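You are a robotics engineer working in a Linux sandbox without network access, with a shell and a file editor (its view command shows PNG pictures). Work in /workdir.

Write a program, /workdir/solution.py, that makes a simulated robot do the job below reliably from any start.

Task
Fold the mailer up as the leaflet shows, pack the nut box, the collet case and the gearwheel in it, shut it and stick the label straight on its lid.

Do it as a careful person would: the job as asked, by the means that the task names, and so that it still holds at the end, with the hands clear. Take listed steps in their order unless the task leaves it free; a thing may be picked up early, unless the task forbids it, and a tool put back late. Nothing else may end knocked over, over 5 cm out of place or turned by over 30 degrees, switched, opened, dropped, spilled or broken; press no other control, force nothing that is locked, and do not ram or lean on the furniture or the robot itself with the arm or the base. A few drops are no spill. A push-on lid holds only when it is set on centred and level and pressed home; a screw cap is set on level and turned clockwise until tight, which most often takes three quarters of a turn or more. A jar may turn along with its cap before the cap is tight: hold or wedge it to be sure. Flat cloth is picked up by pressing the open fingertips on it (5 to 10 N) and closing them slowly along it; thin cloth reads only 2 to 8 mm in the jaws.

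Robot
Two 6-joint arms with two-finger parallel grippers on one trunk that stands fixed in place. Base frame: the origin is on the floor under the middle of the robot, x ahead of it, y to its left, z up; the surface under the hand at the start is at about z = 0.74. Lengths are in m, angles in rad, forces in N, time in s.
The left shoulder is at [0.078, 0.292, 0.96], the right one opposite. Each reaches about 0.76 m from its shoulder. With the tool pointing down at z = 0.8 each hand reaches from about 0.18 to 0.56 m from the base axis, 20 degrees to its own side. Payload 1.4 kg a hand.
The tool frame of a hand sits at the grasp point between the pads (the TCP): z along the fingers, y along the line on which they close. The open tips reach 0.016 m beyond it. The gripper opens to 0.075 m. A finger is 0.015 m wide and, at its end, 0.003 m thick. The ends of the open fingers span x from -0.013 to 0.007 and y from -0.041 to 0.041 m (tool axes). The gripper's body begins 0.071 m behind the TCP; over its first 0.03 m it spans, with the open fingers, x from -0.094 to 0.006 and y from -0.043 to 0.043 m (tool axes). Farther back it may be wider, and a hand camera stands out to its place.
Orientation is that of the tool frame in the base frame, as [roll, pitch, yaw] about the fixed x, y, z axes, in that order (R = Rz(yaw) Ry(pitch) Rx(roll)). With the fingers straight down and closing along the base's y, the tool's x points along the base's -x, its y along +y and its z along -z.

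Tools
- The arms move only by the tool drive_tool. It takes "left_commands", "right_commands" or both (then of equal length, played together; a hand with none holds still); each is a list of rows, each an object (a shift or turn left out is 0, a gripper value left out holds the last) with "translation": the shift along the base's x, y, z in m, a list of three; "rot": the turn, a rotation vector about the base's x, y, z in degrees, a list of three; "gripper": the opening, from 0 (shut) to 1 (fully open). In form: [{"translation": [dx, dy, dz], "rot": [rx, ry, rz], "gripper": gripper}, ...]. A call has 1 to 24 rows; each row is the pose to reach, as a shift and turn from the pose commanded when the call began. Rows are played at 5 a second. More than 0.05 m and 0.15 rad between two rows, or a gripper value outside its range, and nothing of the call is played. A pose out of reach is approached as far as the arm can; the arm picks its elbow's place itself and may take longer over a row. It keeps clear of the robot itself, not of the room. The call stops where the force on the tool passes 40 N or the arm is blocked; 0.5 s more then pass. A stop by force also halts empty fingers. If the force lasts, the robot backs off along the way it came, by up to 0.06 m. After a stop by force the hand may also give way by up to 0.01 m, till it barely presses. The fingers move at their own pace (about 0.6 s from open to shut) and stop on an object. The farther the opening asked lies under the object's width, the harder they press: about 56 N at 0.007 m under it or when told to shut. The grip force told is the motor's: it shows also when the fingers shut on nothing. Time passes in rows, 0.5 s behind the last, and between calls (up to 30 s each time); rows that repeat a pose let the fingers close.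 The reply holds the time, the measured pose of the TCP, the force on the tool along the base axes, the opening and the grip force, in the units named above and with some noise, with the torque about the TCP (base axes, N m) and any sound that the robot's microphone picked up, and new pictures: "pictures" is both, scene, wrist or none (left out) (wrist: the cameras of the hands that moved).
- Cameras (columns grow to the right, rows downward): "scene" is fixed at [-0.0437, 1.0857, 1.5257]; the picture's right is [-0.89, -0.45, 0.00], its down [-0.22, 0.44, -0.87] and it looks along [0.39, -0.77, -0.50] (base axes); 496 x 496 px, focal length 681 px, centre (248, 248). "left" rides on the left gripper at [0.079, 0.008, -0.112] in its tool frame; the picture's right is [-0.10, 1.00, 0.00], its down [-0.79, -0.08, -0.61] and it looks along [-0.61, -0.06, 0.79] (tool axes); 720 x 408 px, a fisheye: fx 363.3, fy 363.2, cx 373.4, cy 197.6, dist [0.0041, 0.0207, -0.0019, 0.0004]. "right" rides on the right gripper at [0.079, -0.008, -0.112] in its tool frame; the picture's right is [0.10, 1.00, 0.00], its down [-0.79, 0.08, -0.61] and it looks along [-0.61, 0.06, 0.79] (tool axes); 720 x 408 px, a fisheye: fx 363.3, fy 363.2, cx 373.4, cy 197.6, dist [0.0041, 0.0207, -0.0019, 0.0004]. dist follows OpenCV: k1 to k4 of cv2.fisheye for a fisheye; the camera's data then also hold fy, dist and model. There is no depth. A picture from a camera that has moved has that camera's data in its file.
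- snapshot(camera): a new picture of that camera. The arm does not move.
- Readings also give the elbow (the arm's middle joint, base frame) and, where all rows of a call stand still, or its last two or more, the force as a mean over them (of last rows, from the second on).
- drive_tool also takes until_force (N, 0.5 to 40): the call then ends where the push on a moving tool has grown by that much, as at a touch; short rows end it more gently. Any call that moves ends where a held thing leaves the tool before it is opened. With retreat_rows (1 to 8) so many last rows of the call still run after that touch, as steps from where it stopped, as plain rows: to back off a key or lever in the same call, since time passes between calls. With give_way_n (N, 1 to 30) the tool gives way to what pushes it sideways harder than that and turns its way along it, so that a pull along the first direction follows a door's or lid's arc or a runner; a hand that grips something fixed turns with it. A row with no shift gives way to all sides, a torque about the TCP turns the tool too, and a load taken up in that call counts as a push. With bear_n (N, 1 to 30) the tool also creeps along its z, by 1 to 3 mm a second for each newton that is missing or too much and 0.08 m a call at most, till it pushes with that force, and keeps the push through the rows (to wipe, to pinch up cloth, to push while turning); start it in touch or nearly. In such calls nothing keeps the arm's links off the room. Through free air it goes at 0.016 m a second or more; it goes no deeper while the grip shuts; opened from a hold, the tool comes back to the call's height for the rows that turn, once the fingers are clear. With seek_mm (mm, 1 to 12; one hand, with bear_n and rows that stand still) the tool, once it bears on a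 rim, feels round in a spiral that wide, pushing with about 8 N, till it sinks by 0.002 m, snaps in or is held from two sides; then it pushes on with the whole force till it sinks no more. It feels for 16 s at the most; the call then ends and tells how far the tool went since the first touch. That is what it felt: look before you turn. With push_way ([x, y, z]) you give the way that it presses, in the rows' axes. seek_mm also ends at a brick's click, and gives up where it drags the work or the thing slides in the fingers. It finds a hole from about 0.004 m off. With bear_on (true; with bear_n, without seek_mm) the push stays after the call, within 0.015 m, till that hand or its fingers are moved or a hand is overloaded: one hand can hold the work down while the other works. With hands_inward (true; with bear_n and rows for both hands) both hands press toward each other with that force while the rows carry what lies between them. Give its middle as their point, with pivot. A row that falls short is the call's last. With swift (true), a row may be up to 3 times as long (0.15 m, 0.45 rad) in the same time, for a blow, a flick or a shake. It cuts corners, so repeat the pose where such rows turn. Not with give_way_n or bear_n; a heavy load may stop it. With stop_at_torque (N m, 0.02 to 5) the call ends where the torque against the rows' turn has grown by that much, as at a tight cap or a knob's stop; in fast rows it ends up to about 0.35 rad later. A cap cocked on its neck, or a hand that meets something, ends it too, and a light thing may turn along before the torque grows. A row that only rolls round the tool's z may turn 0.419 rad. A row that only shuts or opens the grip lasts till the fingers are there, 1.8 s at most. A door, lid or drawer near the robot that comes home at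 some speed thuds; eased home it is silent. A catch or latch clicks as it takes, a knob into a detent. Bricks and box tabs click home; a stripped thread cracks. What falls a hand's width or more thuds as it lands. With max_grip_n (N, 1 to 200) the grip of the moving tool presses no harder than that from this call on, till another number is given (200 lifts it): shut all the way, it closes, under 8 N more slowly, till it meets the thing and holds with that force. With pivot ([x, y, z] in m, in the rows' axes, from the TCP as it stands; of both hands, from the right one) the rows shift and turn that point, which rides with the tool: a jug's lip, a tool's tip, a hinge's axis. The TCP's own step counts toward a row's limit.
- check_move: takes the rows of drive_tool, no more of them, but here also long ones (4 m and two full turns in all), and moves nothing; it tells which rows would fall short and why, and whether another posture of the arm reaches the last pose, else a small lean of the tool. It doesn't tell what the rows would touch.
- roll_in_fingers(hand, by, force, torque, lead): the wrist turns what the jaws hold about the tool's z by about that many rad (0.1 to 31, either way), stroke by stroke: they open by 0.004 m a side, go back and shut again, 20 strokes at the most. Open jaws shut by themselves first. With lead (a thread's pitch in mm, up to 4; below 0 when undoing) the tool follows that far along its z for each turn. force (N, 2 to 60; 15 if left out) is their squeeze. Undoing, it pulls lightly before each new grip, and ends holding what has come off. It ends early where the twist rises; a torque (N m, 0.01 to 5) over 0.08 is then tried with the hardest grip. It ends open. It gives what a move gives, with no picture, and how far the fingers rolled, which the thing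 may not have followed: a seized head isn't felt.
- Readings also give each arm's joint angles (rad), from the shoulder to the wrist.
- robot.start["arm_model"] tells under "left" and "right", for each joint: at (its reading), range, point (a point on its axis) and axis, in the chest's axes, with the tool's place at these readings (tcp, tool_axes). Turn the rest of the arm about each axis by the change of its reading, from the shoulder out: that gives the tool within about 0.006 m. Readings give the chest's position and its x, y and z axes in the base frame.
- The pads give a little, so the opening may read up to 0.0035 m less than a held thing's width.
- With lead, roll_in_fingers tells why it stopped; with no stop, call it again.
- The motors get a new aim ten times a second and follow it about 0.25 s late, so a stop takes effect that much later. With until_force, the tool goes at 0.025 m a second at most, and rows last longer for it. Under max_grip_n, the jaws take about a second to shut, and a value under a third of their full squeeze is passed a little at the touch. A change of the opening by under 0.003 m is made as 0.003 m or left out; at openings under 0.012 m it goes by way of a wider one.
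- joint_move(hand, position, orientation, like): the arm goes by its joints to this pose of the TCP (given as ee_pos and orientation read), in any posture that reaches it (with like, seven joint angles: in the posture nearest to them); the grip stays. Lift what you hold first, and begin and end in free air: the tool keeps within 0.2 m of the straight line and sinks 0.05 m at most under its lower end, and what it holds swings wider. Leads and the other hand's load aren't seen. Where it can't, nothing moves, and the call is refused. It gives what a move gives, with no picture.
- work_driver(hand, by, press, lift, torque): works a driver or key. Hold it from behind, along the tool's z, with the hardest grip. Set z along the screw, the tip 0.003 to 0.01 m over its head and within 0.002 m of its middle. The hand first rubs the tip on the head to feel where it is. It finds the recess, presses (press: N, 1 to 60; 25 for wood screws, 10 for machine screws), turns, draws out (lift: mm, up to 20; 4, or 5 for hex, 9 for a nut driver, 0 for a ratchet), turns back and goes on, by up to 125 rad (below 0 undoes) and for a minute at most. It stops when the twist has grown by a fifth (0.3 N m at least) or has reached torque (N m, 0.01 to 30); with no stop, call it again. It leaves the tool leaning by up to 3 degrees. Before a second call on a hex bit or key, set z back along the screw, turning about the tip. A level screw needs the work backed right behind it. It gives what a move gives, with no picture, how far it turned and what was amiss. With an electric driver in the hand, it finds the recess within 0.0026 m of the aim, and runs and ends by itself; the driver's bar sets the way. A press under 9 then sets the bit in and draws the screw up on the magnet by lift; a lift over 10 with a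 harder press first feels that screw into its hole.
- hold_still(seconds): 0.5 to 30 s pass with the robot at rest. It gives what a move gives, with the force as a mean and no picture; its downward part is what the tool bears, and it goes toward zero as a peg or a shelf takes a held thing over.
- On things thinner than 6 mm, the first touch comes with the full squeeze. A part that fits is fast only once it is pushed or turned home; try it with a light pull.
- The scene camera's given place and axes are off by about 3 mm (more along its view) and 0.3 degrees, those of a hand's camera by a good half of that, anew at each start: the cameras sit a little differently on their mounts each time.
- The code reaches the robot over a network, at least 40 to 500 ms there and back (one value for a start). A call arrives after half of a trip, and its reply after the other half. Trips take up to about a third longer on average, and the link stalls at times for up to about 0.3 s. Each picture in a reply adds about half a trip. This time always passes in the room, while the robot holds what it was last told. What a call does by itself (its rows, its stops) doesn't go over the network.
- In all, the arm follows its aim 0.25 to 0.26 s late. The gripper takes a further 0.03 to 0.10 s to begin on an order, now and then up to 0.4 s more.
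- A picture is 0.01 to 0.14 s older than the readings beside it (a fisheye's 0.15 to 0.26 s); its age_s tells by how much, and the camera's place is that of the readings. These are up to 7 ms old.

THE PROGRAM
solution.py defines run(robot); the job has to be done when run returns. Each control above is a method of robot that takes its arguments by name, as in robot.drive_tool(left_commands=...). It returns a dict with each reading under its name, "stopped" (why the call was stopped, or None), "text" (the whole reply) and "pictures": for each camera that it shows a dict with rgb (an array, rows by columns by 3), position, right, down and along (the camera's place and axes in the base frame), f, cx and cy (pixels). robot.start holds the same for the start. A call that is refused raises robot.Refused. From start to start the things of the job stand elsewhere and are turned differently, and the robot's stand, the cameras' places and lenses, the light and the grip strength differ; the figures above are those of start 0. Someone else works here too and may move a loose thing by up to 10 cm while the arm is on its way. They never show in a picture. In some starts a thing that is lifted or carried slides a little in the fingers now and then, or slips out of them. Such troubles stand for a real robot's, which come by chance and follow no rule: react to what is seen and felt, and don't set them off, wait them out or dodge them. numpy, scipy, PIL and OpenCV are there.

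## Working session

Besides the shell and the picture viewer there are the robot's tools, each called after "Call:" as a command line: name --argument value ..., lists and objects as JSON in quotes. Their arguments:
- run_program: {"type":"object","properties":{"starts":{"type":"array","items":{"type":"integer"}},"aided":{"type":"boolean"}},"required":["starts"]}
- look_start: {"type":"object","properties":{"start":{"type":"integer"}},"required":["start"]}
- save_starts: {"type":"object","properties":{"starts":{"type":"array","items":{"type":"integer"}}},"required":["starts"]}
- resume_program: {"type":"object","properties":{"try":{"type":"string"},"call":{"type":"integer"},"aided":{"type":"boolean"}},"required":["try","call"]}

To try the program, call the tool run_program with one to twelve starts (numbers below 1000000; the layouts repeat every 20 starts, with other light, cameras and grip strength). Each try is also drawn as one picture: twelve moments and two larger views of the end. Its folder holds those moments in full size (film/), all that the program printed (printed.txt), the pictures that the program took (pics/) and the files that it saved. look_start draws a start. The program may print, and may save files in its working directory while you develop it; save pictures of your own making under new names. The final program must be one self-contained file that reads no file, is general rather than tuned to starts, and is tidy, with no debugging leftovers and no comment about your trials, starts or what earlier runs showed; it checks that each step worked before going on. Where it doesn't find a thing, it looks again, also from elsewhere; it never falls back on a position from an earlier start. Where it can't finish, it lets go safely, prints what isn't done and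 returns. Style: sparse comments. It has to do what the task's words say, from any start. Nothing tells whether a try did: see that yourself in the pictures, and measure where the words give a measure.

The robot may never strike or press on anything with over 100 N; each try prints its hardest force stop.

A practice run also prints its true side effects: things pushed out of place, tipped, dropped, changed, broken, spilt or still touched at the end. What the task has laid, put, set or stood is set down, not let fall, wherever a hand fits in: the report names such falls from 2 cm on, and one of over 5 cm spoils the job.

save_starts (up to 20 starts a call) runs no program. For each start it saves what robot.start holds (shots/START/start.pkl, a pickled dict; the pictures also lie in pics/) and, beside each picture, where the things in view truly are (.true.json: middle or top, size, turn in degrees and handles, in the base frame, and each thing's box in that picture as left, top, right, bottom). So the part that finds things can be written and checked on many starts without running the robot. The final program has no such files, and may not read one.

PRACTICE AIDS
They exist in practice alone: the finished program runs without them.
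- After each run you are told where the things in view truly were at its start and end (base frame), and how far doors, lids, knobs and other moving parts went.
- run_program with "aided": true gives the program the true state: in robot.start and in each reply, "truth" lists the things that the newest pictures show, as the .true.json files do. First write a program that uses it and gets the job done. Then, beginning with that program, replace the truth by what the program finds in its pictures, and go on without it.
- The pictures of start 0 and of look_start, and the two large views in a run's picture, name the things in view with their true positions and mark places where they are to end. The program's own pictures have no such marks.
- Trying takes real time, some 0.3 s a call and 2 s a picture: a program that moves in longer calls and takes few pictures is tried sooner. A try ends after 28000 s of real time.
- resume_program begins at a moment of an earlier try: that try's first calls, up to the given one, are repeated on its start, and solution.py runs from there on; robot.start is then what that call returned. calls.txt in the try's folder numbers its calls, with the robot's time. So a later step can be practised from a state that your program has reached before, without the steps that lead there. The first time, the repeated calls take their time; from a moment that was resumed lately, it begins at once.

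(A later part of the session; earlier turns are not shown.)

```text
truly, at the start (base frame, m): mailer middle [0.375, -0.136, 0.741], turned -94.0 degrees; nut box middle [0.405, 0.198, 0.748], turned -26.0 degrees; mailer inside top [0.379, -0.136, 0.743], turned -94.0 degrees; collet case middle [0.358, 0.394, 0.748], turned -111.0 degrees; gearwheel middle [0.28, 0.049, 0.748], turned -99.0 degrees; label middle [0.51, -0.33, 0.806], turned -90.0 degrees; mailer right outer wall middle [0.366, -0.251, 0.741], turned to -0.0 degrees (shut 90.0, open 0.0); mailer right front ear middle [0.284, -0.232, 0.741], turned to -0.0 degrees (shut 90.0, open 0.0); mailer front wall middle [0.291, -0.129, 0.741], turned to 0.0 degrees (shut 90.0, open 0.0); mailer right wall top middle [0.363, -0.287, 0.741], turned to -0.0 degrees (shut 90.0, open 0.0); mailer right back ear middle [0.449, -0.244, 0.741], turned to 0.0 degrees (shut 90.0, open 0.0); mailer back wall middle [0.459, -0.142, 0.741], turned to -0.0 degrees (shut 90.0, open 0.0); mailer right inner wall middle [0.36, -0.322, 0.741], turned to -0.0 degrees (shut 90.0, open 0.0); mailer left front ear middle [0.3, -0.027, 0.741], turned to -0.0 degrees (shut 90.0, open 0.0); mailer left outer wall middle [0.383, -0.02, 0.741], turned to -0.0 degrees (shut 90.0, open 0.0); mailer right lid wing middle [0.533, -0.244, 0.741], turned to 0.0 degrees (shut 90.0, open 0.0)
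truly, at the end (base frame, m): label middle [0.4, -0.127, 0.806], turned -91.0 degrees; mailer left wall top middle [0.398, -0.05, 0.807], turned to 89.6 degrees (shut 90.0, open 0.0); mailer right wall top middle [0.399, -0.21, 0.807], turned to 88.7 degrees (shut 90.0, open 0.0); mailer left outer wall middle [0.398, -0.047, 0.774], turned to 89.6 degrees (shut 90.0, open 0.0); mailer right outer wall middle [0.399, -0.214, 0.774], turned to 89.6 degrees (shut 90.0, open 0.0); mailer left lid wing middle [0.4, -0.059, 0.78], turned to 91.8 degrees (shut 90.0, open 0.0); mailer left inner wall middle [0.398, -0.054, 0.775], turned to 89.8 degrees (shut 90.0, open 0.0); mailer right lid wing middle [0.401, -0.202, 0.78], turned to 89.1 degrees (shut 90.0, open 0.0); mailer right inner wall middle [0.399, -0.206, 0.775], turned to 90.7 degrees (shut 90.0, open 0.0); red gear guard middle [0.29, -0.635, 0.765], turned -90.0 degrees; leaflet middle [0.584, 0.262, 0.873], turned -91.0 degrees; mailer lid middle [0.399, -0.13, 0.804], turned to 91.5 degrees (shut 90.0, open 0.0); mailer front wall middle [0.347, -0.13, 0.774], turned to 89.2 degrees (shut 90.0, open 0.0); mailer tuck flap middle [0.35, -0.13, 0.773], turned to 88.1 degrees (shut 90.0, open 0.0); motor module middle [0.19, -0.631, 0.766], turned -90.0 degrees; mailer back wall middle [0.45, -0.13, 0.774], turned to 91.2 degrees (shut 90.0, open 0.0)
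truly, parts that move: mailer right outer wall turns from 90 (shut) to 0 (open) degrees: -0 at the start, -0 to 90.5 on the way, 89.6 at the end; mailer right front ear turns from 90 (shut) to 0 (open) degrees: -0 at the start, -20.1 to 134.5 on the way, 89.9 at the end; mailer front wall turns from 90 (shut) to 0 (open) degrees: 0 at the start, 0 to 143.7 on the way, 89.2 at the end; mailer right wall top turns from 90 (shut) to 0 (open) degrees: -0 at the start, -0 to 91.5 on the way, 88.7 at the end; mailer right back ear turns from 90 (shut) to 0 (open) degrees: 0 at the start, -13.1 to 141.3 on the way, 89.4 at the end; mailer back wall turns from 90 (shut) to 0 (open) degrees: -0 at the start, -0 to 143 on the way, 91.2 at the end; mailer right inner wall turns from 90 (shut) to 0 (open) degrees: -0 at the start, -0 to 154.2 on the way, 90.7 at the end; mailer left front ear turns from 90 (shut) to 0 (open) degrees: -0 at the start, -20.1 to 139.7 on the way, 89.4 at the end
finished t2115 troubles 1

start 25: the program ran to its end; ended at 2101 s after 797 calls; force stops 1, the hardest at 40 N; side effects: none; picture: runs/121_start25/film.png
truly, at the start (base frame, m): mailer middle [0.337, 0.044, 0.741], turned -88.0 degrees; nut box middle [0.216, 0.332, 0.748], turned 170.0 degrees; mailer inside top [0.341, 0.044, 0.743], turned -88.0 degrees; collet case middle [0.333, 0.468, 0.748], turned 109.0 degrees; gearwheel middle [0.373, 0.391, 0.748], turned 47.0 degrees; label middle [0.46, -0.18, 0.806], turned -90.0 degrees; mailer front wall middle [0.253, 0.041, 0.741], turned to 0.0 degrees (shut 90.0, open 0.0); mailer right front ear middle [0.257, -0.061, 0.741], turned to -0.0 degrees (shut 90.0, open 0.0); mailer left inner wall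 middle [0.332, 0.23, 0.741], turned to -0.0 degrees (shut 90.0, open 0.0); mailer left wall top middle [0.333, 0.195, 0.741], turned to -0.0 degrees (shut 90.0, open 0.0); mailer right outer wall middle [0.34, -0.072, 0.741], turned to -0.0 degrees (shut 90.0, open 0.0); mailer left front ear middle [0.252, 0.144, 0.741], turned to -0.0 degrees (shut 90.0, open 0.0); mailer left outer wall middle [0.334, 0.159, 0.741], turned to -0.0 degrees (shut 90.0, open 0.0); mailer right wall top middle [0.341, -0.108, 0.741], turned to -0.0 degrees (shut 90.0, open 0.0); mailer back wall middle [0.421, 0.046, 0.741], turned to -0.0 degrees (shut 90.0, open 0.0); mailer right back ear middle [0.422, -0.057, 0.741], turned to 0.0 degrees (shut 90.0, open 0.0)
truly, at the end (base frame, m): label middle [0.373, -0.011, 0.806], turned -91.0 degrees; mailer left wall top middle [0.374, 0.067, 0.807], turned to 89.0 degrees (shut 90.0, open 0.0); mailer right wall top middle [0.378, -0.093, 0.806], turned to 91.5 degrees (shut 90.0, open 0.0); mailer left outer wall middle [0.374, 0.071, 0.774], turned to 89.6 degrees (shut 90.0, open 0.0); mailer right outer wall middle [0.378, -0.096, 0.774], turned to 89.6 degrees (shut 90.0, open 0.0); red gear guard middle [0.24, -0.485, 0.765], turned -90.0 degrees; mailer left inner wall middle [0.374, 0.064, 0.775], turned to 90.3 degrees (shut 90.0, open 0.0); mailer left lid wing middle [0.376, 0.058, 0.78], turned to 92.9 degrees (shut 90.0, open 0.0); mailer right lid wing middle [0.38, -0.085, 0.78], turned to 89.9 degrees (shut 90.0, open 0.0); mailer right inner wall middle [0.378, -0.089, 0.775], turned to 87.8 degrees (shut 90.0, open 0.0); leaflet middle [0.534, 0.405, 0.873], turned -90.0 degrees; mailer lid middle [0.376, -0.013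, 0.804], turned to 91.5 degrees (shut 90.0, open 0.0); mailer front wall middle [0.324, -0.014, 0.774], turned to 89.2 degrees (shut 90.0, open 0.0); motor module middle [0.14, -0.481, 0.766], turned -90.0 degrees; mailer tuck flap middle [0.327, -0.014, 0.773], turned to 88.1 degrees (shut 90.0, open 0.0); spindle gear middle [0.35, -0.543, 0.767], turned 0.0 degrees
truly, parts that move: mailer front wall turns from 90 (shut) to 0 (open) degrees: 0 at the start, 0 to 140.1 on the way, 89.2 at the end; mailer right front ear turns from 90 (shut) to 0 (open) degrees: -0 at the start, -11.2 to 133 on the way, 89.4 at the end; mailer left inner wall turns from 90 (shut) to 0 (open) degrees: -0 at the start, -0 to 154.6 on the way, 90.3 at the end; mailer left wall top turns from 90 (shut) to 0 (open) degrees: -0 at the start, -0.8 to 90.2 on the way, 89 at the end; mailer right outer wall turns from 90 (shut) to 0 (open) degrees: -0 at the start, -0 to 90.4 on the way, 89.6 at the end; mailer left front ear turns from 90 (shut) to 0 (open) degrees: -0 at the start, -10.7 to 144.1 on the way, 89.4 at the end; mailer left outer wall turns from 90 (shut) to 0 (open) degrees: -0 at the start, -0 to 90.4 on the way, 89.6 at the end; mailer right wall top turns from 90 (shut) to 0 (open) degrees: -0 at the start, -0 to 93.8 on the way, 91.5 at the end
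finished t2101 troubles 1

start 26: the program ran to its end; ended at 1972 s after 710 calls; force stops 0; side effects: none; picture: runs/121_start26/film.png
truly, at the start (base frame, m): mailer middle [0.452, -0.025, 0.741], turned -99.0 degrees; nut box middle [0.471, 0.337, 0.748], turned 110.0 degrees; mailer inside top [0.456, -0.025, 0.743], turned -99.0 degrees; collet case middle [0.377, 0.195, 0.748], turned -77.0 degrees; gearwheel middle [0.388, 0.279, 0.748], turned 157.0 degrees; label middle [0.61, -0.28, 0.806], turned -90.0 degrees; mailer right front ear middle [0.355, -0.113, 0.741], turned to -0.0 degrees (shut 90.0, open 0.0); mailer front wall middle [0.369, -0.012, 0.741], turned to 0.0 degrees (shut 90.0, open 0.0); mailer right outer wall middle [0.434, -0.139, 0.741], turned to -0.0 degrees (shut 90.0, open 0.0); mailer left front ear middle [0.386, 0.089, 0.741], turned to -0.0 degrees (shut 90.0, open 0.0); mailer right wall top middle [0.429, -0.175, 0.741], turned to -0.0 degrees (shut 90.0, open 0.0); mailer right inner wall middle [0.423, -0.209, 0.741], turned to -0.0 degrees (shut 90.0, open 0.0); mailer left outer wall middle [0.47, 0.09, 0.741], turned to -0.0 degrees (shut 90.0, open 0.0); mailer right back ear middle [0.518, -0.139, 0.741], turned to 0.0 degrees (shut 90.0, open 0.0); mailer back wall middle [0.535, -0.038, 0.741], turned to -0.0 degrees (shut 90.0, open 0.0); mailer left wall top middle [0.475, 0.125, 0.741], turned to -0.0 degrees (shut 90.0, open 0.0)
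truly, at the end (base frame, m): label middle [0.392, -0.044, 0.806], turned -89.0 degrees; mailer right wall top middle [0.395, -0.126, 0.807], turned to 89.6 degrees (shut 90.0, open 0.0); mailer left wall top middle [0.388, 0.035, 0.807], turned to 89.5 degrees (shut 90.0, open 0.0); mailer left outer wall middle [0.388, 0.038, 0.774], turned to 89.6 degrees (shut 90.0, open 0.0); mailer right outer wall middle [0.395, -0.129, 0.774], turned to 89.6 degrees (shut 90.0, open 0.0); mailer right inner wall middle [0.395, -0.122, 0.775], turned to 89.8 degrees (shut 90.0, open 0.0); mailer left inner wall middle [0.388, 0.031, 0.775], turned to 89.8 degrees (shut 90.0, open 0.0); mailer right lid wing middle [0.396, -0.116, 0.78], turned to 93.2 degrees (shut 90.0, open 0.0); mailer left lid wing middle [0.39, 0.025, 0.78], turned to 92.6 degrees (shut 90.0, open 0.0); mailer lid middle [0.392, -0.046, 0.804], turned to 91.5 degrees (shut 90.0, open 0.0); mailer front wall middle [0.34, -0.048, 0.774], turned to 89.2 degrees (shut 90.0, open 0.0); mailer tuck flap middle [0.343, -0.048, 0.773], turned to 88.1 degrees (shut 90.0, open 0.0); red gear guard middle [0.39, -0.584, 0.765], turned -90.0 degrees; motor module middle [0.29, -0.581, 0.766], turned -90.0 degrees; mailer back wall middle [0.442, -0.043, 0.774], turned to 91.2 degrees (shut 90.0, open 0.0); leaflet middle [0.666, 0.301, 0.873], turned -89.0 degrees
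truly, parts that move: mailer right front ear turns from 90 (shut) to 0 (open) degrees: -0 at the start, -22.6 to 134.7 on the way, 89.4 at the end; mailer front wall turns from 90 (shut) to 0 (open) degrees: 0 at the start, 0 to 144.7 on the way, 89.2 at the end; mailer right outer wall turns from 90 (shut) to 0 (open) degrees: -0 at the start, -0 to 90.4 on the way, 89.6 at the end; mailer left front ear turns from 90 (shut) to 0 (open) degrees: -0 at the start, -22.7 to 140.4 on the way, 89.4 at the end; mailer right wall top turns from 90 (shut) to 0 (open) degrees: -0 at the start, -0 to 91.7 on the way, 89.6 at the end; mailer right inner wall turns from 90 (shut) to 0 (open) degrees: -0 at the start, -0 to 154.3 on the way, 89.8 at the end; mailer left outer wall turns from 90 (shut) to 0 (open) degrees: -0 at the start, -0 to 90.4 on the way, 89.6 at the end; mailer right back ear turns from 90 (shut) to 0 (open) degrees: 0 at the start, -11.3 to 141.8 on the way, 89.4 at the end
finished t1972 troubles 0

start 29: the program ran to its end; ended at 1787 s after 724 calls; force stops 0; side effects: none; picture: runs/121_start29/film.png
truly, at the start (base frame, m): mailer middle [0.379, -0.086, 0.741], turned -84.0 degrees; nut box middle [0.446, 0.284, 0.748], turned 22.0 degrees; mailer inside top [0.383, -0.086, 0.743], turned -84.0 degrees; collet case middle [0.367, 0.377, 0.748], turned -94.0 degrees; gearwheel middle [0.305, 0.219, 0.748], turned -131.0 degrees; label middle [0.56, -0.28, 0.806], turned -90.0 degrees; mailer front wall middle [0.296, -0.095, 0.741], turned to 0.0 degrees (shut 90.0, open 0.0); mailer right front ear middle [0.308, -0.197, 0.741], turned to -0.0 degrees (shut 90.0, open 0.0); mailer right outer wall middle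 [0.392, -0.201, 0.741], turned to -0.0 degrees (shut 90.0, open 0.0); mailer left front ear middle [0.287, 0.007, 0.741], turned to -0.0 degrees (shut 90.0, open 0.0); mailer right wall top middle [0.395, -0.237, 0.741], turned to -0.0 degrees (shut 90.0, open 0.0); mailer left inner wall middle [0.36, 0.1, 0.741], turned to -0.0 degrees (shut 90.0, open 0.0); mailer back wall middle [0.463, -0.077, 0.741], turned to -0.0 degrees (shut 90.0, open 0.0); mailer left outer wall middle [0.367, 0.029, 0.741], turned to -0.0 degrees (shut 90.0, open 0.0); mailer left wall top middle [0.364, 0.065, 0.741], turned to -0.0 degrees (shut 90.0, open 0.0); mailer right back ear middle [0.472, -0.179, 0.741], turned to 0.0 degrees (shut 90.0, open 0.0)
truly, at the end (base frame, m): label middle [0.384, -0.062, 0.806], turned -92.0 degrees; mailer left wall top middle [0.384, 0.014, 0.807], turned to 89.6 degrees (shut 90.0, open 0.0); mailer right wall top middle [0.387, -0.146, 0.807], turned to 89.2 degrees (shut 90.0, open 0.0); mailer left outer wall middle [0.384, 0.018, 0.774], turned to 89.6 degrees (shut 90.0, open 0.0); mailer right outer wall middle [0.387, -0.149, 0.774], turned to 89.6 degrees (shut 90.0, open 0.0); mailer left inner wall middle [0.384, 0.011, 0.775], turned to 89.8 degrees (shut 90.0, open 0.0); mailer right lid wing middle [0.388, -0.138, 0.78], turned to 90.6 degrees (shut 90.0, open 0.0); mailer right inner wall middle [0.387, -0.142, 0.775], turned to 90.2 degrees (shut 90.0, open 0.0); red gear guard middle [0.34, -0.585, 0.765], turned -90.0 degrees; mailer lid middle [0.386, -0.066, 0.804], turned to 91.5 degrees (shut 90.0, open 0.0); motor module middle [0.24, -0.581, 0.766], turned -90.0 degrees; mailer front wall middle [0.334, -0.067, 0.774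], turned to 89.2 degrees (shut 90.0, open 0.0); mailer tuck flap middle [0.337, -0.067, 0.773], turned to 88.1 degrees (shut 90.0, open 0.0); mailer back wall middle [0.436, -0.065, 0.774], turned to 91.2 degrees (shut 90.0, open 0.0); leaflet middle [0.634, 0.293, 0.873], turned -91.0 degrees; headstock middle [0.269, -0.675, 0.776], turned -90.0 degrees
truly, parts that move: mailer front wall turns from 90 (shut) to 0 (open) degrees: 0 at the start, -0.1 to 143.1 on the way, 89.2 at the end; mailer right front ear turns from 90 (shut) to 0 (open) degrees: -0 at the start, -18.5 to 137.5 on the way, 89.9 at the end; mailer right outer wall turns from 90 (shut) to 0 (open) degrees: -0 at the start, -0 to 90.4 on the way, 89.6 at the end; mailer left front ear turns from 90 (shut) to 0 (open) degrees: -0 at the start, -18.4 to 141.1 on the way, 89.4 at the end; mailer right wall top turns from 90 (shut) to 0 (open) degrees: -0 at the start, -0 to 91.6 on the way, 89.2 at the end; mailer left inner wall turns from 90 (shut) to 0 (open) degrees: -0 at the start, -0 to 154.4 on the way, 89.8 at the end; mailer back wall turns from 90 (shut) to 0 (open) degrees: -0 at the start, -0 to 144.3 on the way, 91.2 at the end; mailer left outer wall turns from 90 (shut) to 0 (open) degrees: -0 at the start, -0 to 90.5 on the way, 89.6 at the end
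finished t1787 troubles 0

start 31: the program ran to its end; ended at 1875 s after 719 calls; force stops 0; side effects: none; picture: runs/121_start31/film.png
truly, at the start (base frame, m): mailer middle [0.41, -0.096, 0.741], turned -97.0 degrees; nut box middle [0.317, 0.192, 0.748], turned -30.0 degrees; mailer inside top [0.414, -0.096, 0.743], turned -97.0 degrees; collet case middle [0.416, 0.357, 0.748], turned 88.0 degrees; gearwheel middle [0.32, 0.088, 0.748], turned -29.0 degrees; label middle [0.56, -0.33, 0.806], turned -90.0 degrees; mailer front wall middle [0.327, -0.086, 0.741], turned to 0.0 degrees (shut 90.0, open 0.0); mailer right front ear middle [0.316, -0.188, 0.741], turned to -0.0 degrees (shut 90.0, open 0.0); mailer left front ear middle [0.34, 0.016, 0.741], turned to -0.0 degrees (shut 90.0, open 0.0); mailer right outer wall middle [0.397, -0.211, 0.741], turned to -0.0 degrees (shut 90.0, open 0.0); mailer left outer wall middle [0.424, 0.02, 0.741], turned to -0.0 degrees (shut 90.0, open 0.0); mailer right wall top middle [0.393, -0.247, 0.741], turned to -0.0 degrees (shut 90.0, open 0.0); mailer back wall middle [0.494, -0.105, 0.741], turned to -0.0 degrees (shut 90.0, open 0.0); mailer left wall top middle [0.428, 0.055, 0.741], turned to -0.0 degrees (shut 90.0, open 0.0); mailer right inner wall middle [0.388, -0.281, 0.741], turned to -0.0 degrees (shut 90.0, open 0.0); mailer right back ear middle [0.48, -0.207, 0.741], turned to 0.0 degrees (shut 90.0, open 0.0)
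truly, at the end (base frame, m): label middle [0.379, -0.105, 0.806], turned -92.0 degrees; mailer right wall top middle [0.379, -0.19, 0.807], turned to 89.2 degrees (shut 90.0, open 0.0); mailer left wall top middle [0.38, -0.029, 0.807], turned to 88.8 degrees (shut 90.0, open 0.0); mailer right outer wall middle [0.379, -0.193, 0.774], turned to 89.6 degrees (shut 90.0, open 0.0); mailer left outer wall middle [0.38, -0.026, 0.774], turned to 89.6 degrees (shut 90.0, open 0.0); mailer right lid wing middle [0.381, -0.181, 0.78], turned to 90.4 degrees (shut 90.0, open 0.0); mailer right inner wall middle [0.379, -0.186, 0.775], turned to 90.2 degrees (shut 90.0, open 0.0); mailer left inner wall middle [0.38, -0.033, 0.775], turned to 90.6 degrees (shut 90.0, open 0.0); red gear guard middle [0.34, -0.635, 0.765], turned -90.0 degrees; mailer lid middle [0.38, -0.109, 0.804], turned to 91.5 degrees (shut 90.0, open 0.0); mailer front wall middle [0.327, -0.109, 0.774], turned to 89.2 degrees (shut 90.0, open 0.0); mailer tuck flap middle [0.33, -0.109, 0.773], turned to 88.1 degrees (shut 90.0, open 0.0); motor module middle [0.24, -0.631, 0.766], turned -90.0 degrees; mailer back wall middle [0.43, -0.11, 0.774], turned to 91.2 degrees (shut 90.0, open 0.0); leaflet middle [0.621, 0.254, 0.873], turned -89.0 degrees; headstock middle [0.269, -0.725, 0.776], turned -90.0 degrees
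truly, parts that move: mailer front wall turns from 90 (shut) to 0 (open) degrees: 0 at the start, 0 to 138.6 on the way, 89.2 at the end; mailer right front ear turns from 90 (shut) to 0 (open) degrees: -0 at the start, -8.2 to 135.7 on the way, 89.8 at the end; mailer left front ear turns from 90 (shut) to 0 (open) degrees: -0 at the start, -7.6 to 136.9 on the way, 89.4 at the end; mailer right outer wall turns from 90 (shut) to 0 (open) degrees: -0 at the start, -0 to 90.4 on the way, 89.6 at the end; mailer left outer wall turns from 90 (shut) to 0 (open) degrees: -0 at the start, -0 to 90.4 on the way, 89.6 at the end; mailer right wall top turns from 90 (shut) to 0 (open) degrees: -0 at the start, -0 to 91.4 on the way, 89.2 at the end; mailer back wall turns from 90 (shut) to 0 (open) degrees: -0 at the start, -0 to 143.4 on the way, 91.2 at the end; mailer left wall top turns from 90 (shut) to 0 (open) degrees: -0 at the start, -0.1 to 90.5 on the way, 88.8 at the end
finished t1875 troubles 0

start 32: the program ran to its end; ended at 1949 s after 757 calls; force stops 0; side effects: none; picture: runs/121_start32/film.png
truly, at the start (base frame, m): mailer middle [0.333, 0.018, 0.741], turned -110.0 degrees; nut box middle [0.424, 0.475, 0.748], turned 154.0 degrees; mailer inside top [0.337, 0.016, 0.743], turned -110.0 degrees; collet case middle [0.297, 0.32, 0.748], turned -47.0 degrees; gearwheel middle [0.412, 0.383, 0.748], turned -168.0 degrees; label middle [0.51, -0.18, 0.806], turned -90.0 degrees; mailer right front ear middle [0.221, -0.05, 0.741], turned to -0.0 degrees (shut 90.0, open 0.0); mailer front wall middle [0.255, 0.046, 0.741], turned to 0.0 degrees (shut 90.0, open 0.0); mailer right outer wall middle [0.294, -0.091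, 0.741], turned to -0.0 degrees (shut 90.0, open 0.0); mailer right wall top middle [0.282, -0.125, 0.741], turned to -0.0 degrees (shut 90.0, open 0.0); mailer left front ear middle [0.291, 0.142, 0.741], turned to -0.0 degrees (shut 90.0, open 0.0); mailer left inner wall middle [0.397, 0.193, 0.741], turned to -0.0 degrees (shut 90.0, open 0.0); mailer left wall top middle [0.385, 0.16, 0.741], turned to -0.0 degrees (shut 90.0, open 0.0); mailer right back ear middle [0.376, -0.107, 0.741], turned to 0.0 degrees (shut 90.0, open 0.0); mailer right inner wall middle [0.27, -0.158, 0.741], turned to -0.0 degrees (shut 90.0, open 0.0); mailer back wall middle [0.413, -0.011, 0.741], turned to -0.0 degrees (shut 90.0, open 0.0)
truly, at the end (base frame, m): label middle [0.383, 0.031, 0.806], turned -93.0 degrees; mailer right wall top middle [0.383, -0.054, 0.807], turned to 89.0 degrees (shut 90.0, open 0.0); mailer left wall top middle [0.384, 0.107, 0.807], turned to 89.0 degrees (shut 90.0, open 0.0); mailer right outer wall middle [0.383, -0.057, 0.774], turned to 89.6 degrees (shut 90.0, open 0.0); mailer left outer wall middle [0.384, 0.11, 0.774], turned to 89.6 degrees (shut 90.0, open 0.0); mailer right lid wing middle [0.384, -0.045, 0.78], turned to 90.0 degrees (shut 90.0, open 0.0); mailer right inner wall middle [0.383, -0.05, 0.775], turned to 90.3 degrees (shut 90.0, open 0.0); mailer left lid wing middle [0.385, 0.098, 0.78], turned to 90.7 degrees (shut 90.0, open 0.0); mailer left inner wall middle [0.384, 0.103, 0.775], turned to 90.4 degrees (shut 90.0, open 0.0); red gear guard middle [0.29, -0.484, 0.765], turned -90.0 degrees; mailer lid middle [0.383, 0.027, 0.804], turned to 91.5 degrees (shut 90.0, open 0.0); leaflet middle [0.584, 0.405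, 0.873], turned -90.0 degrees; mailer front wall middle [0.331, 0.027, 0.774], turned to 89.2 degrees (shut 90.0, open 0.0); mailer tuck flap middle [0.334, 0.027, 0.773], turned to 88.1 degrees (shut 90.0, open 0.0); motor module middle [0.19, -0.481, 0.766], turned -90.0 degrees; mailer back wall middle [0.434, 0.026, 0.774], turned to 91.2 degrees (shut 90.0, open 0.0)
truly, parts that move: mailer right front ear turns from 90 (shut) to 0 (open) degrees: -0 at the start, -2.8 to 133 on the way, 89.4 at the end; mailer front wall turns from 90 (shut) to 0 (open) degrees: 0 at the start, 0 to 136.3 on the way, 89.2 at the end; mailer right outer wall turns from 90 (shut) to 0 (open) degrees: -0 at the start, -0 to 90.4 on the way, 89.6 at the end; mailer right wall top turns from 90 (shut) to 0 (open) degrees: -0 at the start, -0 to 91.8 on the way, 89 at the end; mailer left front ear turns from 90 (shut) to 0 (open) degrees: -0 at the start, -3.3 to 136.6 on the way, 89.4 at the end; mailer left inner wall turns from 90 (shut) to 0 (open) degrees: -0 at the start, -0 to 154.6 on the way, 90.4 at the end; mailer left wall top turns from 90 (shut) to 0 (open) degrees: -0 at the start, -1.1 to 90.4 on the way, 89 at the end; mailer right back ear turns from 90 (shut) to 0 (open) degrees: 0 at the start, -18.4 to 145.2 on the way, 89.8 at the end
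finished t1949 troubles 0

start 35: the program ran to its end; ended at 2258 s after 805 calls; force stops 0; side effects: none; picture: runs/121_start35/film.png
truly, at the start (base frame, m): mailer middle [0.332, -0.126, 0.741], turned -81.0 degrees; nut box middle [0.331, 0.133, 0.748], turned 179.0 degrees; mailer inside top [0.336, -0.125, 0.743], turned -81.0 degrees; collet case middle [0.261, 0.178, 0.748], turned 99.0 degrees; gearwheel middle [0.347, 0.329, 0.748], turned 160.0 degrees; label middle [0.51, -0.33, 0.806], turned -90.0 degrees; mailer front wall middle [0.25, -0.14, 0.741], turned to 0.0 degrees (shut 90.0, open 0.0); mailer left inner wall middle [0.302, 0.058, 0.741], turned to -0.0 degrees (shut 90.0, open 0.0); mailer right front ear middle [0.267, -0.241, 0.741], turned to -0.0 degrees (shut 90.0, open 0.0); mailer left wall top middle [0.308, 0.024, 0.741], turned to -0.0 degrees (shut 90.0, open 0.0); mailer right outer wall middle [0.351, -0.241, 0.741], turned to -0.0 degrees (shut 90.0, open 0.0); mailer back wall middle [0.415, -0.113, 0.741], turned to -0.0 degrees (shut 90.0, open 0.0); mailer left front ear middle [0.234, -0.038, 0.741], turned to -0.0 degrees (shut 90.0, open 0.0); mailer left outer wall middle [0.313, -0.012, 0.741], turned to -0.0 degrees (shut 90.0, open 0.0); mailer right wall top middle [0.357, -0.276, 0.741], turned to -0.0 degrees (shut 90.0, open 0.0); mailer right back ear middle [0.43, -0.214, 0.741], turned to 0.0 degrees (shut 90.0, open 0.0)
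truly, at the end (base frame, m): label middle [0.41, -0.135, 0.806], turned -89.0 degrees; mailer left wall top middle [0.405, -0.057, 0.807], turned to 89.8 degrees (shut 90.0, open 0.0); mailer right wall top middle [0.415, -0.217, 0.807], turned to 88.7 degrees (shut 90.0, open 0.0); mailer left outer wall middle [0.405, -0.054, 0.774], turned to 89.6 degrees (shut 90.0, open 0.0); mailer right outer wall middle [0.415, -0.221, 0.774], turned to 89.6 degrees (shut 90.0, open 0.0); mailer left inner wall middle [0.405, -0.061, 0.775], turned to 89.5 degrees (shut 90.0, open 0.0); mailer right inner wall middle [0.414, -0.213, 0.775], turned to 90.6 degrees (shut 90.0, open 0.0); mailer right lid wing middle [0.416, -0.208, 0.78], turned to 92.0 degrees (shut 90.0, open 0.0); red gear guard middle [0.29, -0.634, 0.765], turned -90.0 degrees; leaflet middle [0.56, 0.258, 0.873], turned -90.0 degrees; mailer lid middle [0.41, -0.137, 0.804], turned to 91.5 degrees (shut 90.0, open 0.0); mailer front wall middle [0.358, -0.14, 0.774], turned to 89.2 degrees (shut 90.0, open 0.0); mailer tuck flap middle [0.361, -0.14, 0.773], turned to 88.1 degrees (shut 90.0, open 0.0); motor module middle [0.19, -0.631, 0.766], turned -90.0 degrees; mailer back wall middle [0.461, -0.134, 0.774], turned to 91.2 degrees (shut 90.0, open 0.0); spindle gear middle [0.4, -0.693, 0.767], turned 0.0 degrees
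truly, parts that move: mailer front wall turns from 90 (shut) to 0 (open) degrees: 0 at the start, 0 to 142.2 on the way, 89.2 at the end; mailer left inner wall turns from 90 (shut) to 0 (open) degrees: -0 at the start, -0 to 154.3 on the way, 89.5 at the end; mailer right front ear turns from 90 (shut) to 0 (open) degrees: -0 at the start, -16 to 158.4 on the way, 89.9 at the end; mailer left wall top turns from 90 (shut) to 0 (open) degrees: -0 at the start, -0.1 to 91.1 on the way, 89.8 at the end; mailer right outer wall turns from 90 (shut) to 0 (open) degrees: -0 at the start, -0 to 90.7 on the way, 89.6 at the end; mailer back wall turns from 90 (shut) to 0 (open) degrees: -0 at the start, -0 to 143.7 on the way, 91.2 at the end; mailer left front ear turns from 90 (shut) to 0 (open) degrees: -0 at the start, -15 to 142.9 on the way, 89.4 at the end; mailer left outer wall turns from 90 (shut) to 0 (open) degrees: -0 at the start, -0 to 90.4 on the way, 89.6 at the end
finished t2258 troubles 3

start 37: the program ran to its end; ended at 1991 s after 783 calls; force stops 0; side effects: none; picture: runs/121_start37/film.png
truly, at the start (base frame, m): mailer middle [0.286, -0.083, 0.741], turned -90.0 degrees; nut box middle [0.355, 0.318, 0.748], turned -62.0 degrees; mailer inside top [0.29, -0.084, 0.743], turned -90.0 degrees; collet case middle [0.208, 0.142, 0.748], turned -105.0 degrees; gearwheel middle [0.31, 0.181, 0.748], turned -172.0 degrees; label middle [0.46, -0.33, 0.806], turned -90.0 degrees; leaflet middle [0.516, 0.251, 0.873], turned -96.0 degrees; mailer left inner wall middle [0.287, 0.103, 0.741], turned to -0.0 degrees (shut 90.0, open 0.0); mailer left wall top middle [0.287, 0.068, 0.741], turned to -0.0 degrees (shut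 90.0, open 0.0); mailer right outer wall middle [0.285, -0.199, 0.741], turned to -0.0 degrees (shut 90.0, open 0.0); mailer right back ear middle [0.368, -0.187, 0.741], turned to 0.0 degrees (shut 90.0, open 0.0); mailer left back ear middle [0.369, 0.019, 0.741], turned to 0.0 degrees (shut 90.0, open 0.0); mailer right wall top middle [0.285, -0.235, 0.741], turned to -0.0 degrees (shut 90.0, open 0.0); mailer left outer wall middle [0.287, 0.033, 0.741], turned to -0.0 degrees (shut 90.0, open 0.0); mailer right front ear middle [0.203, -0.186, 0.741], turned to -0.0 degrees (shut 90.0, open 0.0); mailer back wall middle [0.37, -0.084, 0.741], turned to -0.0 degrees (shut 90.0, open 0.0)
truly, at the end (base frame, m): mailer middle [0.38, -0.162, 0.741], turned -88.0 degrees; label middle [0.377, -0.16, 0.806], turned -90.0 degrees; mailer right wall top middle [0.384, -0.242, 0.807], turned to 89.2 degrees (shut 90.0, open 0.0); mailer left wall top middle [0.377, -0.082, 0.807], turned to 88.8 degrees (shut 90.0, open 0.0); mailer left front ear middle [0.348, -0.083, 0.773], turned to 89.4 degrees (shut 90.0, open 0.0); mailer right outer wall middle [0.384, -0.245, 0.774], turned to 89.6 degrees (shut 90.0, open 0.0); mailer left outer wall middle [0.377, -0.079, 0.774], turned to 89.6 degrees (shut 90.0, open 0.0); mailer right lid wing middle [0.385, -0.234, 0.78], turned to 90.6 degrees (shut 90.0, open 0.0); mailer right inner wall middle [0.383, -0.238, 0.775], turned to 90.2 degrees (shut 90.0, open 0.0); mailer left inner wall middle [0.377, -0.086, 0.775], turned to 90.5 degrees (shut 90.0, open 0.0); mailer left lid wing middle [0.379, -0.091, 0.78], turned to 93.2 degrees (shut 90.0, open 0.0); red gear guard middle [0.24, -0.635, 0.765], turned -90.0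 degrees; leaflet middle [0.519, 0.252, 0.873], turned -95.0 degrees; mailer lid middle [0.38, -0.162, 0.804], turned to 91.5 degrees (shut 90.0, open 0.0); mailer front wall middle [0.328, -0.164, 0.774], turned to 89.2 degrees (shut 90.0, open 0.0); mailer tuck flap middle [0.331, -0.164, 0.773], turned to 88.1 degrees (shut 90.0, open 0.0)
truly, parts that move: mailer left inner wall turns from 90 (shut) to 0 (open) degrees: -0 at the start, -0 to 154.4 on the way, 90.5 at the end; mailer left wall top turns from 90 (shut) to 0 (open) degrees: -0 at the start, -0.1 to 90 on the way, 88.8 at the end; mailer right outer wall turns from 90 (shut) to 0 (open) degrees: -0 at the start, -0 to 90.4 on the way, 89.6 at the end; mailer right back ear turns from 90 (shut) to 0 (open) degrees: 0 at the start, -20.9 to 144 on the way, 89.4 at the end; mailer left back ear turns from 90 (shut) to 0 (open) degrees: 0 at the start, -20.9 to 143.3 on the way, 89.4 at the end; mailer right wall top turns from 90 (shut) to 0 (open) degrees: -0 at the start, -0 to 91.4 on the way, 89.2 at the end; mailer left outer wall turns from 90 (shut) to 0 (open) degrees: -0 at the start, -0 to 90.4 on the way, 89.6 at the end; mailer right front ear turns from 90 (shut) to 0 (open) degrees: -0 at the start, -5.8 to 134.5 on the way, 89.4 at the end
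finished t1991 troubles 1

start 38: the program ran to its end; ended at 2092 s after 745 calls; force stops 0; side effects: none; picture: runs/121_start38/film.png
truly, at the start (base frame, m): mailer middle [0.308, -0.131, 0.741], turned -70.0 degrees; nut box middle [0.365, 0.209, 0.748], turned -102.0 degrees; mailer inside top [0.312, -0.13, 0.743], turned -70.0 degrees; collet case middle [0.43, 0.282, 0.748], turned -81.0 degrees; gearwheel middle [0.289, 0.256, 0.748], turned -105.0 degrees; label middle [0.51, -0.33, 0.806], turned -90.0 degrees; mailer back wall middle [0.387, -0.102, 0.741], turned to -0.0 degrees (shut 90.0, open 0.0); mailer left outer wall middle [0.268, -0.022, 0.741], turned to -0.0 degrees (shut 90.0, open 0.0); mailer left back ear middle [0.35, -0.006, 0.741], turned to 0.0 degrees (shut 90.0, open 0.0); mailer left inner wall middle [0.244, 0.045, 0.741], turned to -0.0 degrees (shut 90.0, open 0.0); mailer front wall middle [0.229, -0.16, 0.741], turned to 0.0 degrees (shut 90.0, open 0.0); mailer left wall top middle [0.256, 0.012, 0.741], turned to -0.0 degrees (shut 90.0, open 0.0); mailer left front ear middle [0.195, -0.063, 0.741], turned to -0.0 degrees (shut 90.0, open 0.0); mailer lid middle [0.464, -0.074, 0.741], turned to -0.0 degrees (shut 90.0, open 0.0); mailer right back ear middle [0.42, -0.199, 0.741], turned to 0.0 degrees (shut 90.0, open 0.0); mailer right outer wall middle [0.347, -0.24, 0.741], turned to -0.0 degrees (shut 90.0, open 0.0)
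truly, at the end (base frame, m): label middle [0.371, -0.116, 0.806], turned -91.0 degrees; mailer right wall top middle [0.374, -0.199, 0.807], turned to 89.6 degrees (shut 90.0, open 0.0); mailer left wall top middle [0.373, -0.039, 0.807], turned to 88.9 degrees (shut 90.0, open 0.0); mailer right outer wall middle [0.374, -0.203, 0.774], turned to 89.6 degrees (shut 90.0, open 0.0); mailer left outer wall middle [0.373, -0.035, 0.774], turned to 89.6 degrees (shut 90.0, open 0.0); mailer right lid wing middle [0.376, -0.191, 0.78], turned to 90.9 degrees (shut 90.0, open 0.0); mailer right inner wall middle [0.374, -0.195, 0.775], turned to 89.7 degrees (shut 90.0, open 0.0); mailer left inner wall middle [0.373, -0.043, 0.775], turned to 90.5 degrees (shut 90.0, open 0.0); red gear guard middle [0.29, -0.634, 0.765], turned -90.0 degrees; mailer lid middle [0.374, -0.119, 0.804], turned to 91.5 degrees (shut 90.0, open 0.0); leaflet middle [0.576, 0.256, 0.873], turned -92.0 degrees; mailer front wall middle [0.322, -0.119, 0.774], turned to 89.2 degrees (shut 90.0, open 0.0); mailer tuck flap middle [0.325, -0.119, 0.773], turned to 88.1 degrees (shut 90.0, open 0.0); motor module middle [0.19, -0.631, 0.766], turned -90.0 degrees; mailer back wall middle [0.424, -0.119, 0.774], turned to 91.2 degrees (shut 90.0, open 0.0); spindle gear middle [0.4, -0.693, 0.767], turned 0.0 degrees
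truly, parts that move: mailer back wall turns from 90 (shut) to 0 (open) degrees: -0 at the start, -0 to 143.2 on the way, 91.2 at the end; mailer left outer wall turns from 90 (shut) to 0 (open) degrees: -0 at the start, -0.1 to 90.4 on the way, 89.6 at the end; mailer left back ear turns from 90 (shut) to 0 (open) degrees: 0 at the start, -14.6 to 142.6 on the way, 89.4 at the end; mailer left inner wall turns from 90 (shut) to 0 (open) degrees: -0 at the start, -0 to 154.5 on the way, 90.5 at the end; mailer front wall turns from 90 (shut) to 0 (open) degrees: 0 at the start, 0 to 143.4 on the way, 89.2 at the end; mailer left wall top turns from 90 (shut) to 0 (open) degrees: -0 at the start, -0.1 to 90 on the way, 88.9 at the end; mailer left front ear turns from 90 (shut) to 0 (open) degrees: -0 at the start, -19.4 to 137.4 on the way, 89.4 at the end; mailer lid turns from 90 (shut) to 0 (open) degrees: -0 at the start, -3.1 to 91.5 on the way, 91.5 at the end
finished t2091 troubles 0
```

```bash
cd /workdir/sol; ls; wc -l p1.py p2.py p3.py p4.py; cat mk; sed -n 1,80p rp.py
```

```text
cal.pkl
dry.py
dv.py
dv0.py
e1.py
e2.py
ed.py
ev.py
fv.py
mk
old
opt.py
p1.py
p2.py
p3.py
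p4.keep
p4.py
rec.py
rp.py
rv.py
s1.py
sc.py
t0.py
t1.py
t10.py
t11.py
t12.py
t13.py
t14.py
t15.py
t2.py
t20.py
t21.py
t22.py
t23.py
t3.py
t30.py
t31.py
t32.py
t33.py
t34.py
t35.py
t36.py
t37.py
t38.py
t39.py
t4.py
t40.py
t41.py
t42.py
t43.py
t44.py
t5.py
t6.py
t7.py
t8.py
t9.py
tv.py
wrap.py
x1.py
x2.py
xp.py
xq
xx.py
  427 p1.py
  437 p2.py
  301 p3.py
  810 p4.py
 1975 total
#!/usr/bin/env python3
# mk [final] | mk KEY=VALUE ... [cp=RUN:N]
import sys,pickle,base64,glob,py_compile
src=''.join(open(f'/workdir/sol/p{i}.py').read() for i in(1,2,3,4)); O=dict(TMAX='4000',LAST='99',FIX='12',SCENE='1',FILM='()',CP='None'); extra=''
if sys.argv[1:]!=['final']:
    for a in sys.argv[1:]:
        k,v=a.split('=',1)
        if k=='cp':
            C=[]
            for w in v.split(','):
                r,n=w.split(':'); r=r if 'start' in r else r.replace('_','_start'); L=pickle.load(open(glob.glob(f'/workdir/runs/{r}/log.pkl')[0],'rb')); e=[e for e in L['acts']+([dict(cp=L['last'],n=L['calls'][-1]['n'],t=L['calls'][-1]['t'],step=L['acts'][-1]['step'],what='end')] if 'last' in L else []) if e['n']<=int(n)][-1]
                C.append(dict(start=L['start'],cp=e['cp'],n=e['n'],step=e['step'],t=e['t'],run=r)); print('resume',r,'at call',e['n'],e['what'])
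            O['CP']='pickle.loads(__import__("zlib").decompress(__import__("base64").b64decode(%r)))'%base64.b64encode(__import__('zlib').compress(pickle.dumps(C)))
        elif k=='x': extra=open(v).read()
        else: O[k]=v
    src+=open('/workdir/sol/wrap.py').read()+''.join(f'{k}={v}\n' for k,v in O.items())+extra
open('/workdir/solution.py','w').write(src); py_compile.compile('/workdir/solution.py',doraise=True)
# rp.py RUNGLOB [a|s|c N0 N1|f]: actions / sees / calls / finds
import sys,pickle,glob,os
exec(open('/workdir/sol/p1.py').read()); np.set_printoptions(suppress=True,precision=1,linewidth=200)
def sh(h): return h.replace('left ','L').replace('right ','R').replace('front ear','fe').replace('back ear','be').replace('outer','o').replace('inner','i').replace('wing','w').replace('top','t')
def logs(pat):
    for f in sorted(glob.glob(f'/workdir/runs/{pat.replace("_","_start") if "start" not in pat else pat}{"" if "_" in pat else "_*"}/log.pkl'),key=lambda f:(f.split('/')[-2].split('_')[0],int(f.split('start')[-1].split('/')[0].split('_')[0])%20)): yield f.split('/')[-2],pickle.load(open(f,'rb'))
def short(t):
    a,b=t.rsplit(' @',1); b=b.split(' '); return a[:24]+('..'+a[-34:] if len(a)>60 else a[24:])+' @'+'.'.join(b[0].split('.')[-2:])+' '+b[-1]
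def v(x): return '('+','.join('%.0f'%a for a in x)+')'
def seeline(e):
    d='' if e['TF'] is None else v([*(e['frame']-e['TF'])[:2,3],heading(e['frame'])-heading(e['TF'])])
    return f"n{e['n']}{e['arm'][0]}{'' if e['ok'] else ' FAIL'} {e['fit']:.2f} {d} "+' '.join(f"{sh(h)} {e['folds'][h]:.0f}/{t:.0f}" for h,t in e['tf'].items() if abs(e['folds'][h]-t)>5)
def changes(L):
    cur={}; out=[]
    for i,a in enumerate(L['acts']):
        n1=L['acts'][i+1]['n'] if i+1<len(L['acts']) else 1e9; old=dict(cur); peak={}
        for c in L['calls']:
            if a['n']<c['n']<=n1 and c['truth']:
                for t in c['truth']:
                    k=NAMES.get(t['name'][7:])
                    if k and 'now' in t: cur[k]=t['now']; peak[k]=max(peak.get(k,-9),t['now'])
        out.append((a,n1,' '.join(f"{sh(k)}{x:.0f}"+(f"^{peak[k]:.0f}" if peak.get(k,-99)>x+8 else '') for k,x in cur.items() if abs(x-old.get(k,0))>4 or peak.get(k,-99)>max(x,old.get(k,0))+8)))
    return out
NAMES={'front wall':'front','back wall':'back','lid':'lid','tuck flap':'flap'}
for _w in('left','right'): NAMES.update({f'{_w} {a}':f'{_w} {b}' for a,b in(('front ear',)*2,('back ear',)*2,('outer wall','outer'),('wall top','top'),('inner wall','inner'),('lid wing','wing'))})
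if __name__=='__main__':
  mode=(sys.argv[2:] or ['a'])[0]; n0,n1=map(int,sys.argv[3:5]) if sys.argv[3:] else (0,99999)
  for name,L in logs(sys.argv[1]):
    print('==',name,L.get('end','')[-300:],'t%.0f'%L['calls'][-1]['t'])
    if mode=='a':
        print(' | '.join(f"{a['step']}@{a['n']} {ch}"+(" !!"+short(a["trouble"]) if a['trouble'] else '') for a,_,ch in changes(L) if n0<=a['step']<=n1))
    if mode in'sS':
        o=[seeline(e) for e in L['sees'] if n0<=e['n']<=n1 and (mode=='S' or not e['ok'] or any(abs(e['folds'][h]-t)>7 for h,t in e['tf'].items()))]; print(len(L['sees']),'; '.join(o))
    if mode=='f':
        print('; '.join(f"n{e['n']} {e['name'][:3]} "+('none' if e['T'] is None else 'untrue'+v(e['T'][:2,3]) if e['true'] is None else v([*(e['T']-e['true'])[:2,3],(heading(e['T'])-heading(e['true'])+90)%180-90][:2 if e['name'][0]=='g' else 3])) for e in L['finds'] if n0<=e['n']<=n1 and (e['T'] is not None or e['true'] is not None)))
    if mode=='c':
        for c in L['calls']:
            if n0<=c['n']<=n1:
                o=f"{c['n']} {c['t']:.0f} {'.'.join(c['where'][-2:])} {c['tool'][:4] if c['tool']!='drive_tool' else ''}"; R=c['frame'][:3,:3]
                for h in c['moved']:
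                    a=c['arms'][h]; g=apply(a['goal'],a['contact']); o+=f" {h}{v(apply(inv(c['frame']),g))} lag{v((g-apply(a['pose'],a['contact']))@R)} z{apply(a['pose'],a['contact'])[2]-740:.1f} f{v(a['force']@R)} o{a['opening']:.0f}"
                tf={NAMES[t['name'][7:]]:t['now'] for t in c['truth'] or [] if t['name'][7:] in NAMES and 'now' in t}
                m=[t for t in c['truth'] or [] if t['name']=='mailer']
                if m: o+=' M'+v([1e3*m[0]['centre'][0]-c['frame'][0,3],1e3*m[0]['centre'][1]-c['frame'][1,3],m[0]['yaw']+90-heading(c['frame']),m[0].get('tilt',0)])
                print(o,' '.join(f'{sh(k)}{x:.0f}' for k,x in tf.items() if abs(x)>3 and abs(x-90)>2.5),c['stopped'] or '',*c['heard'])
```

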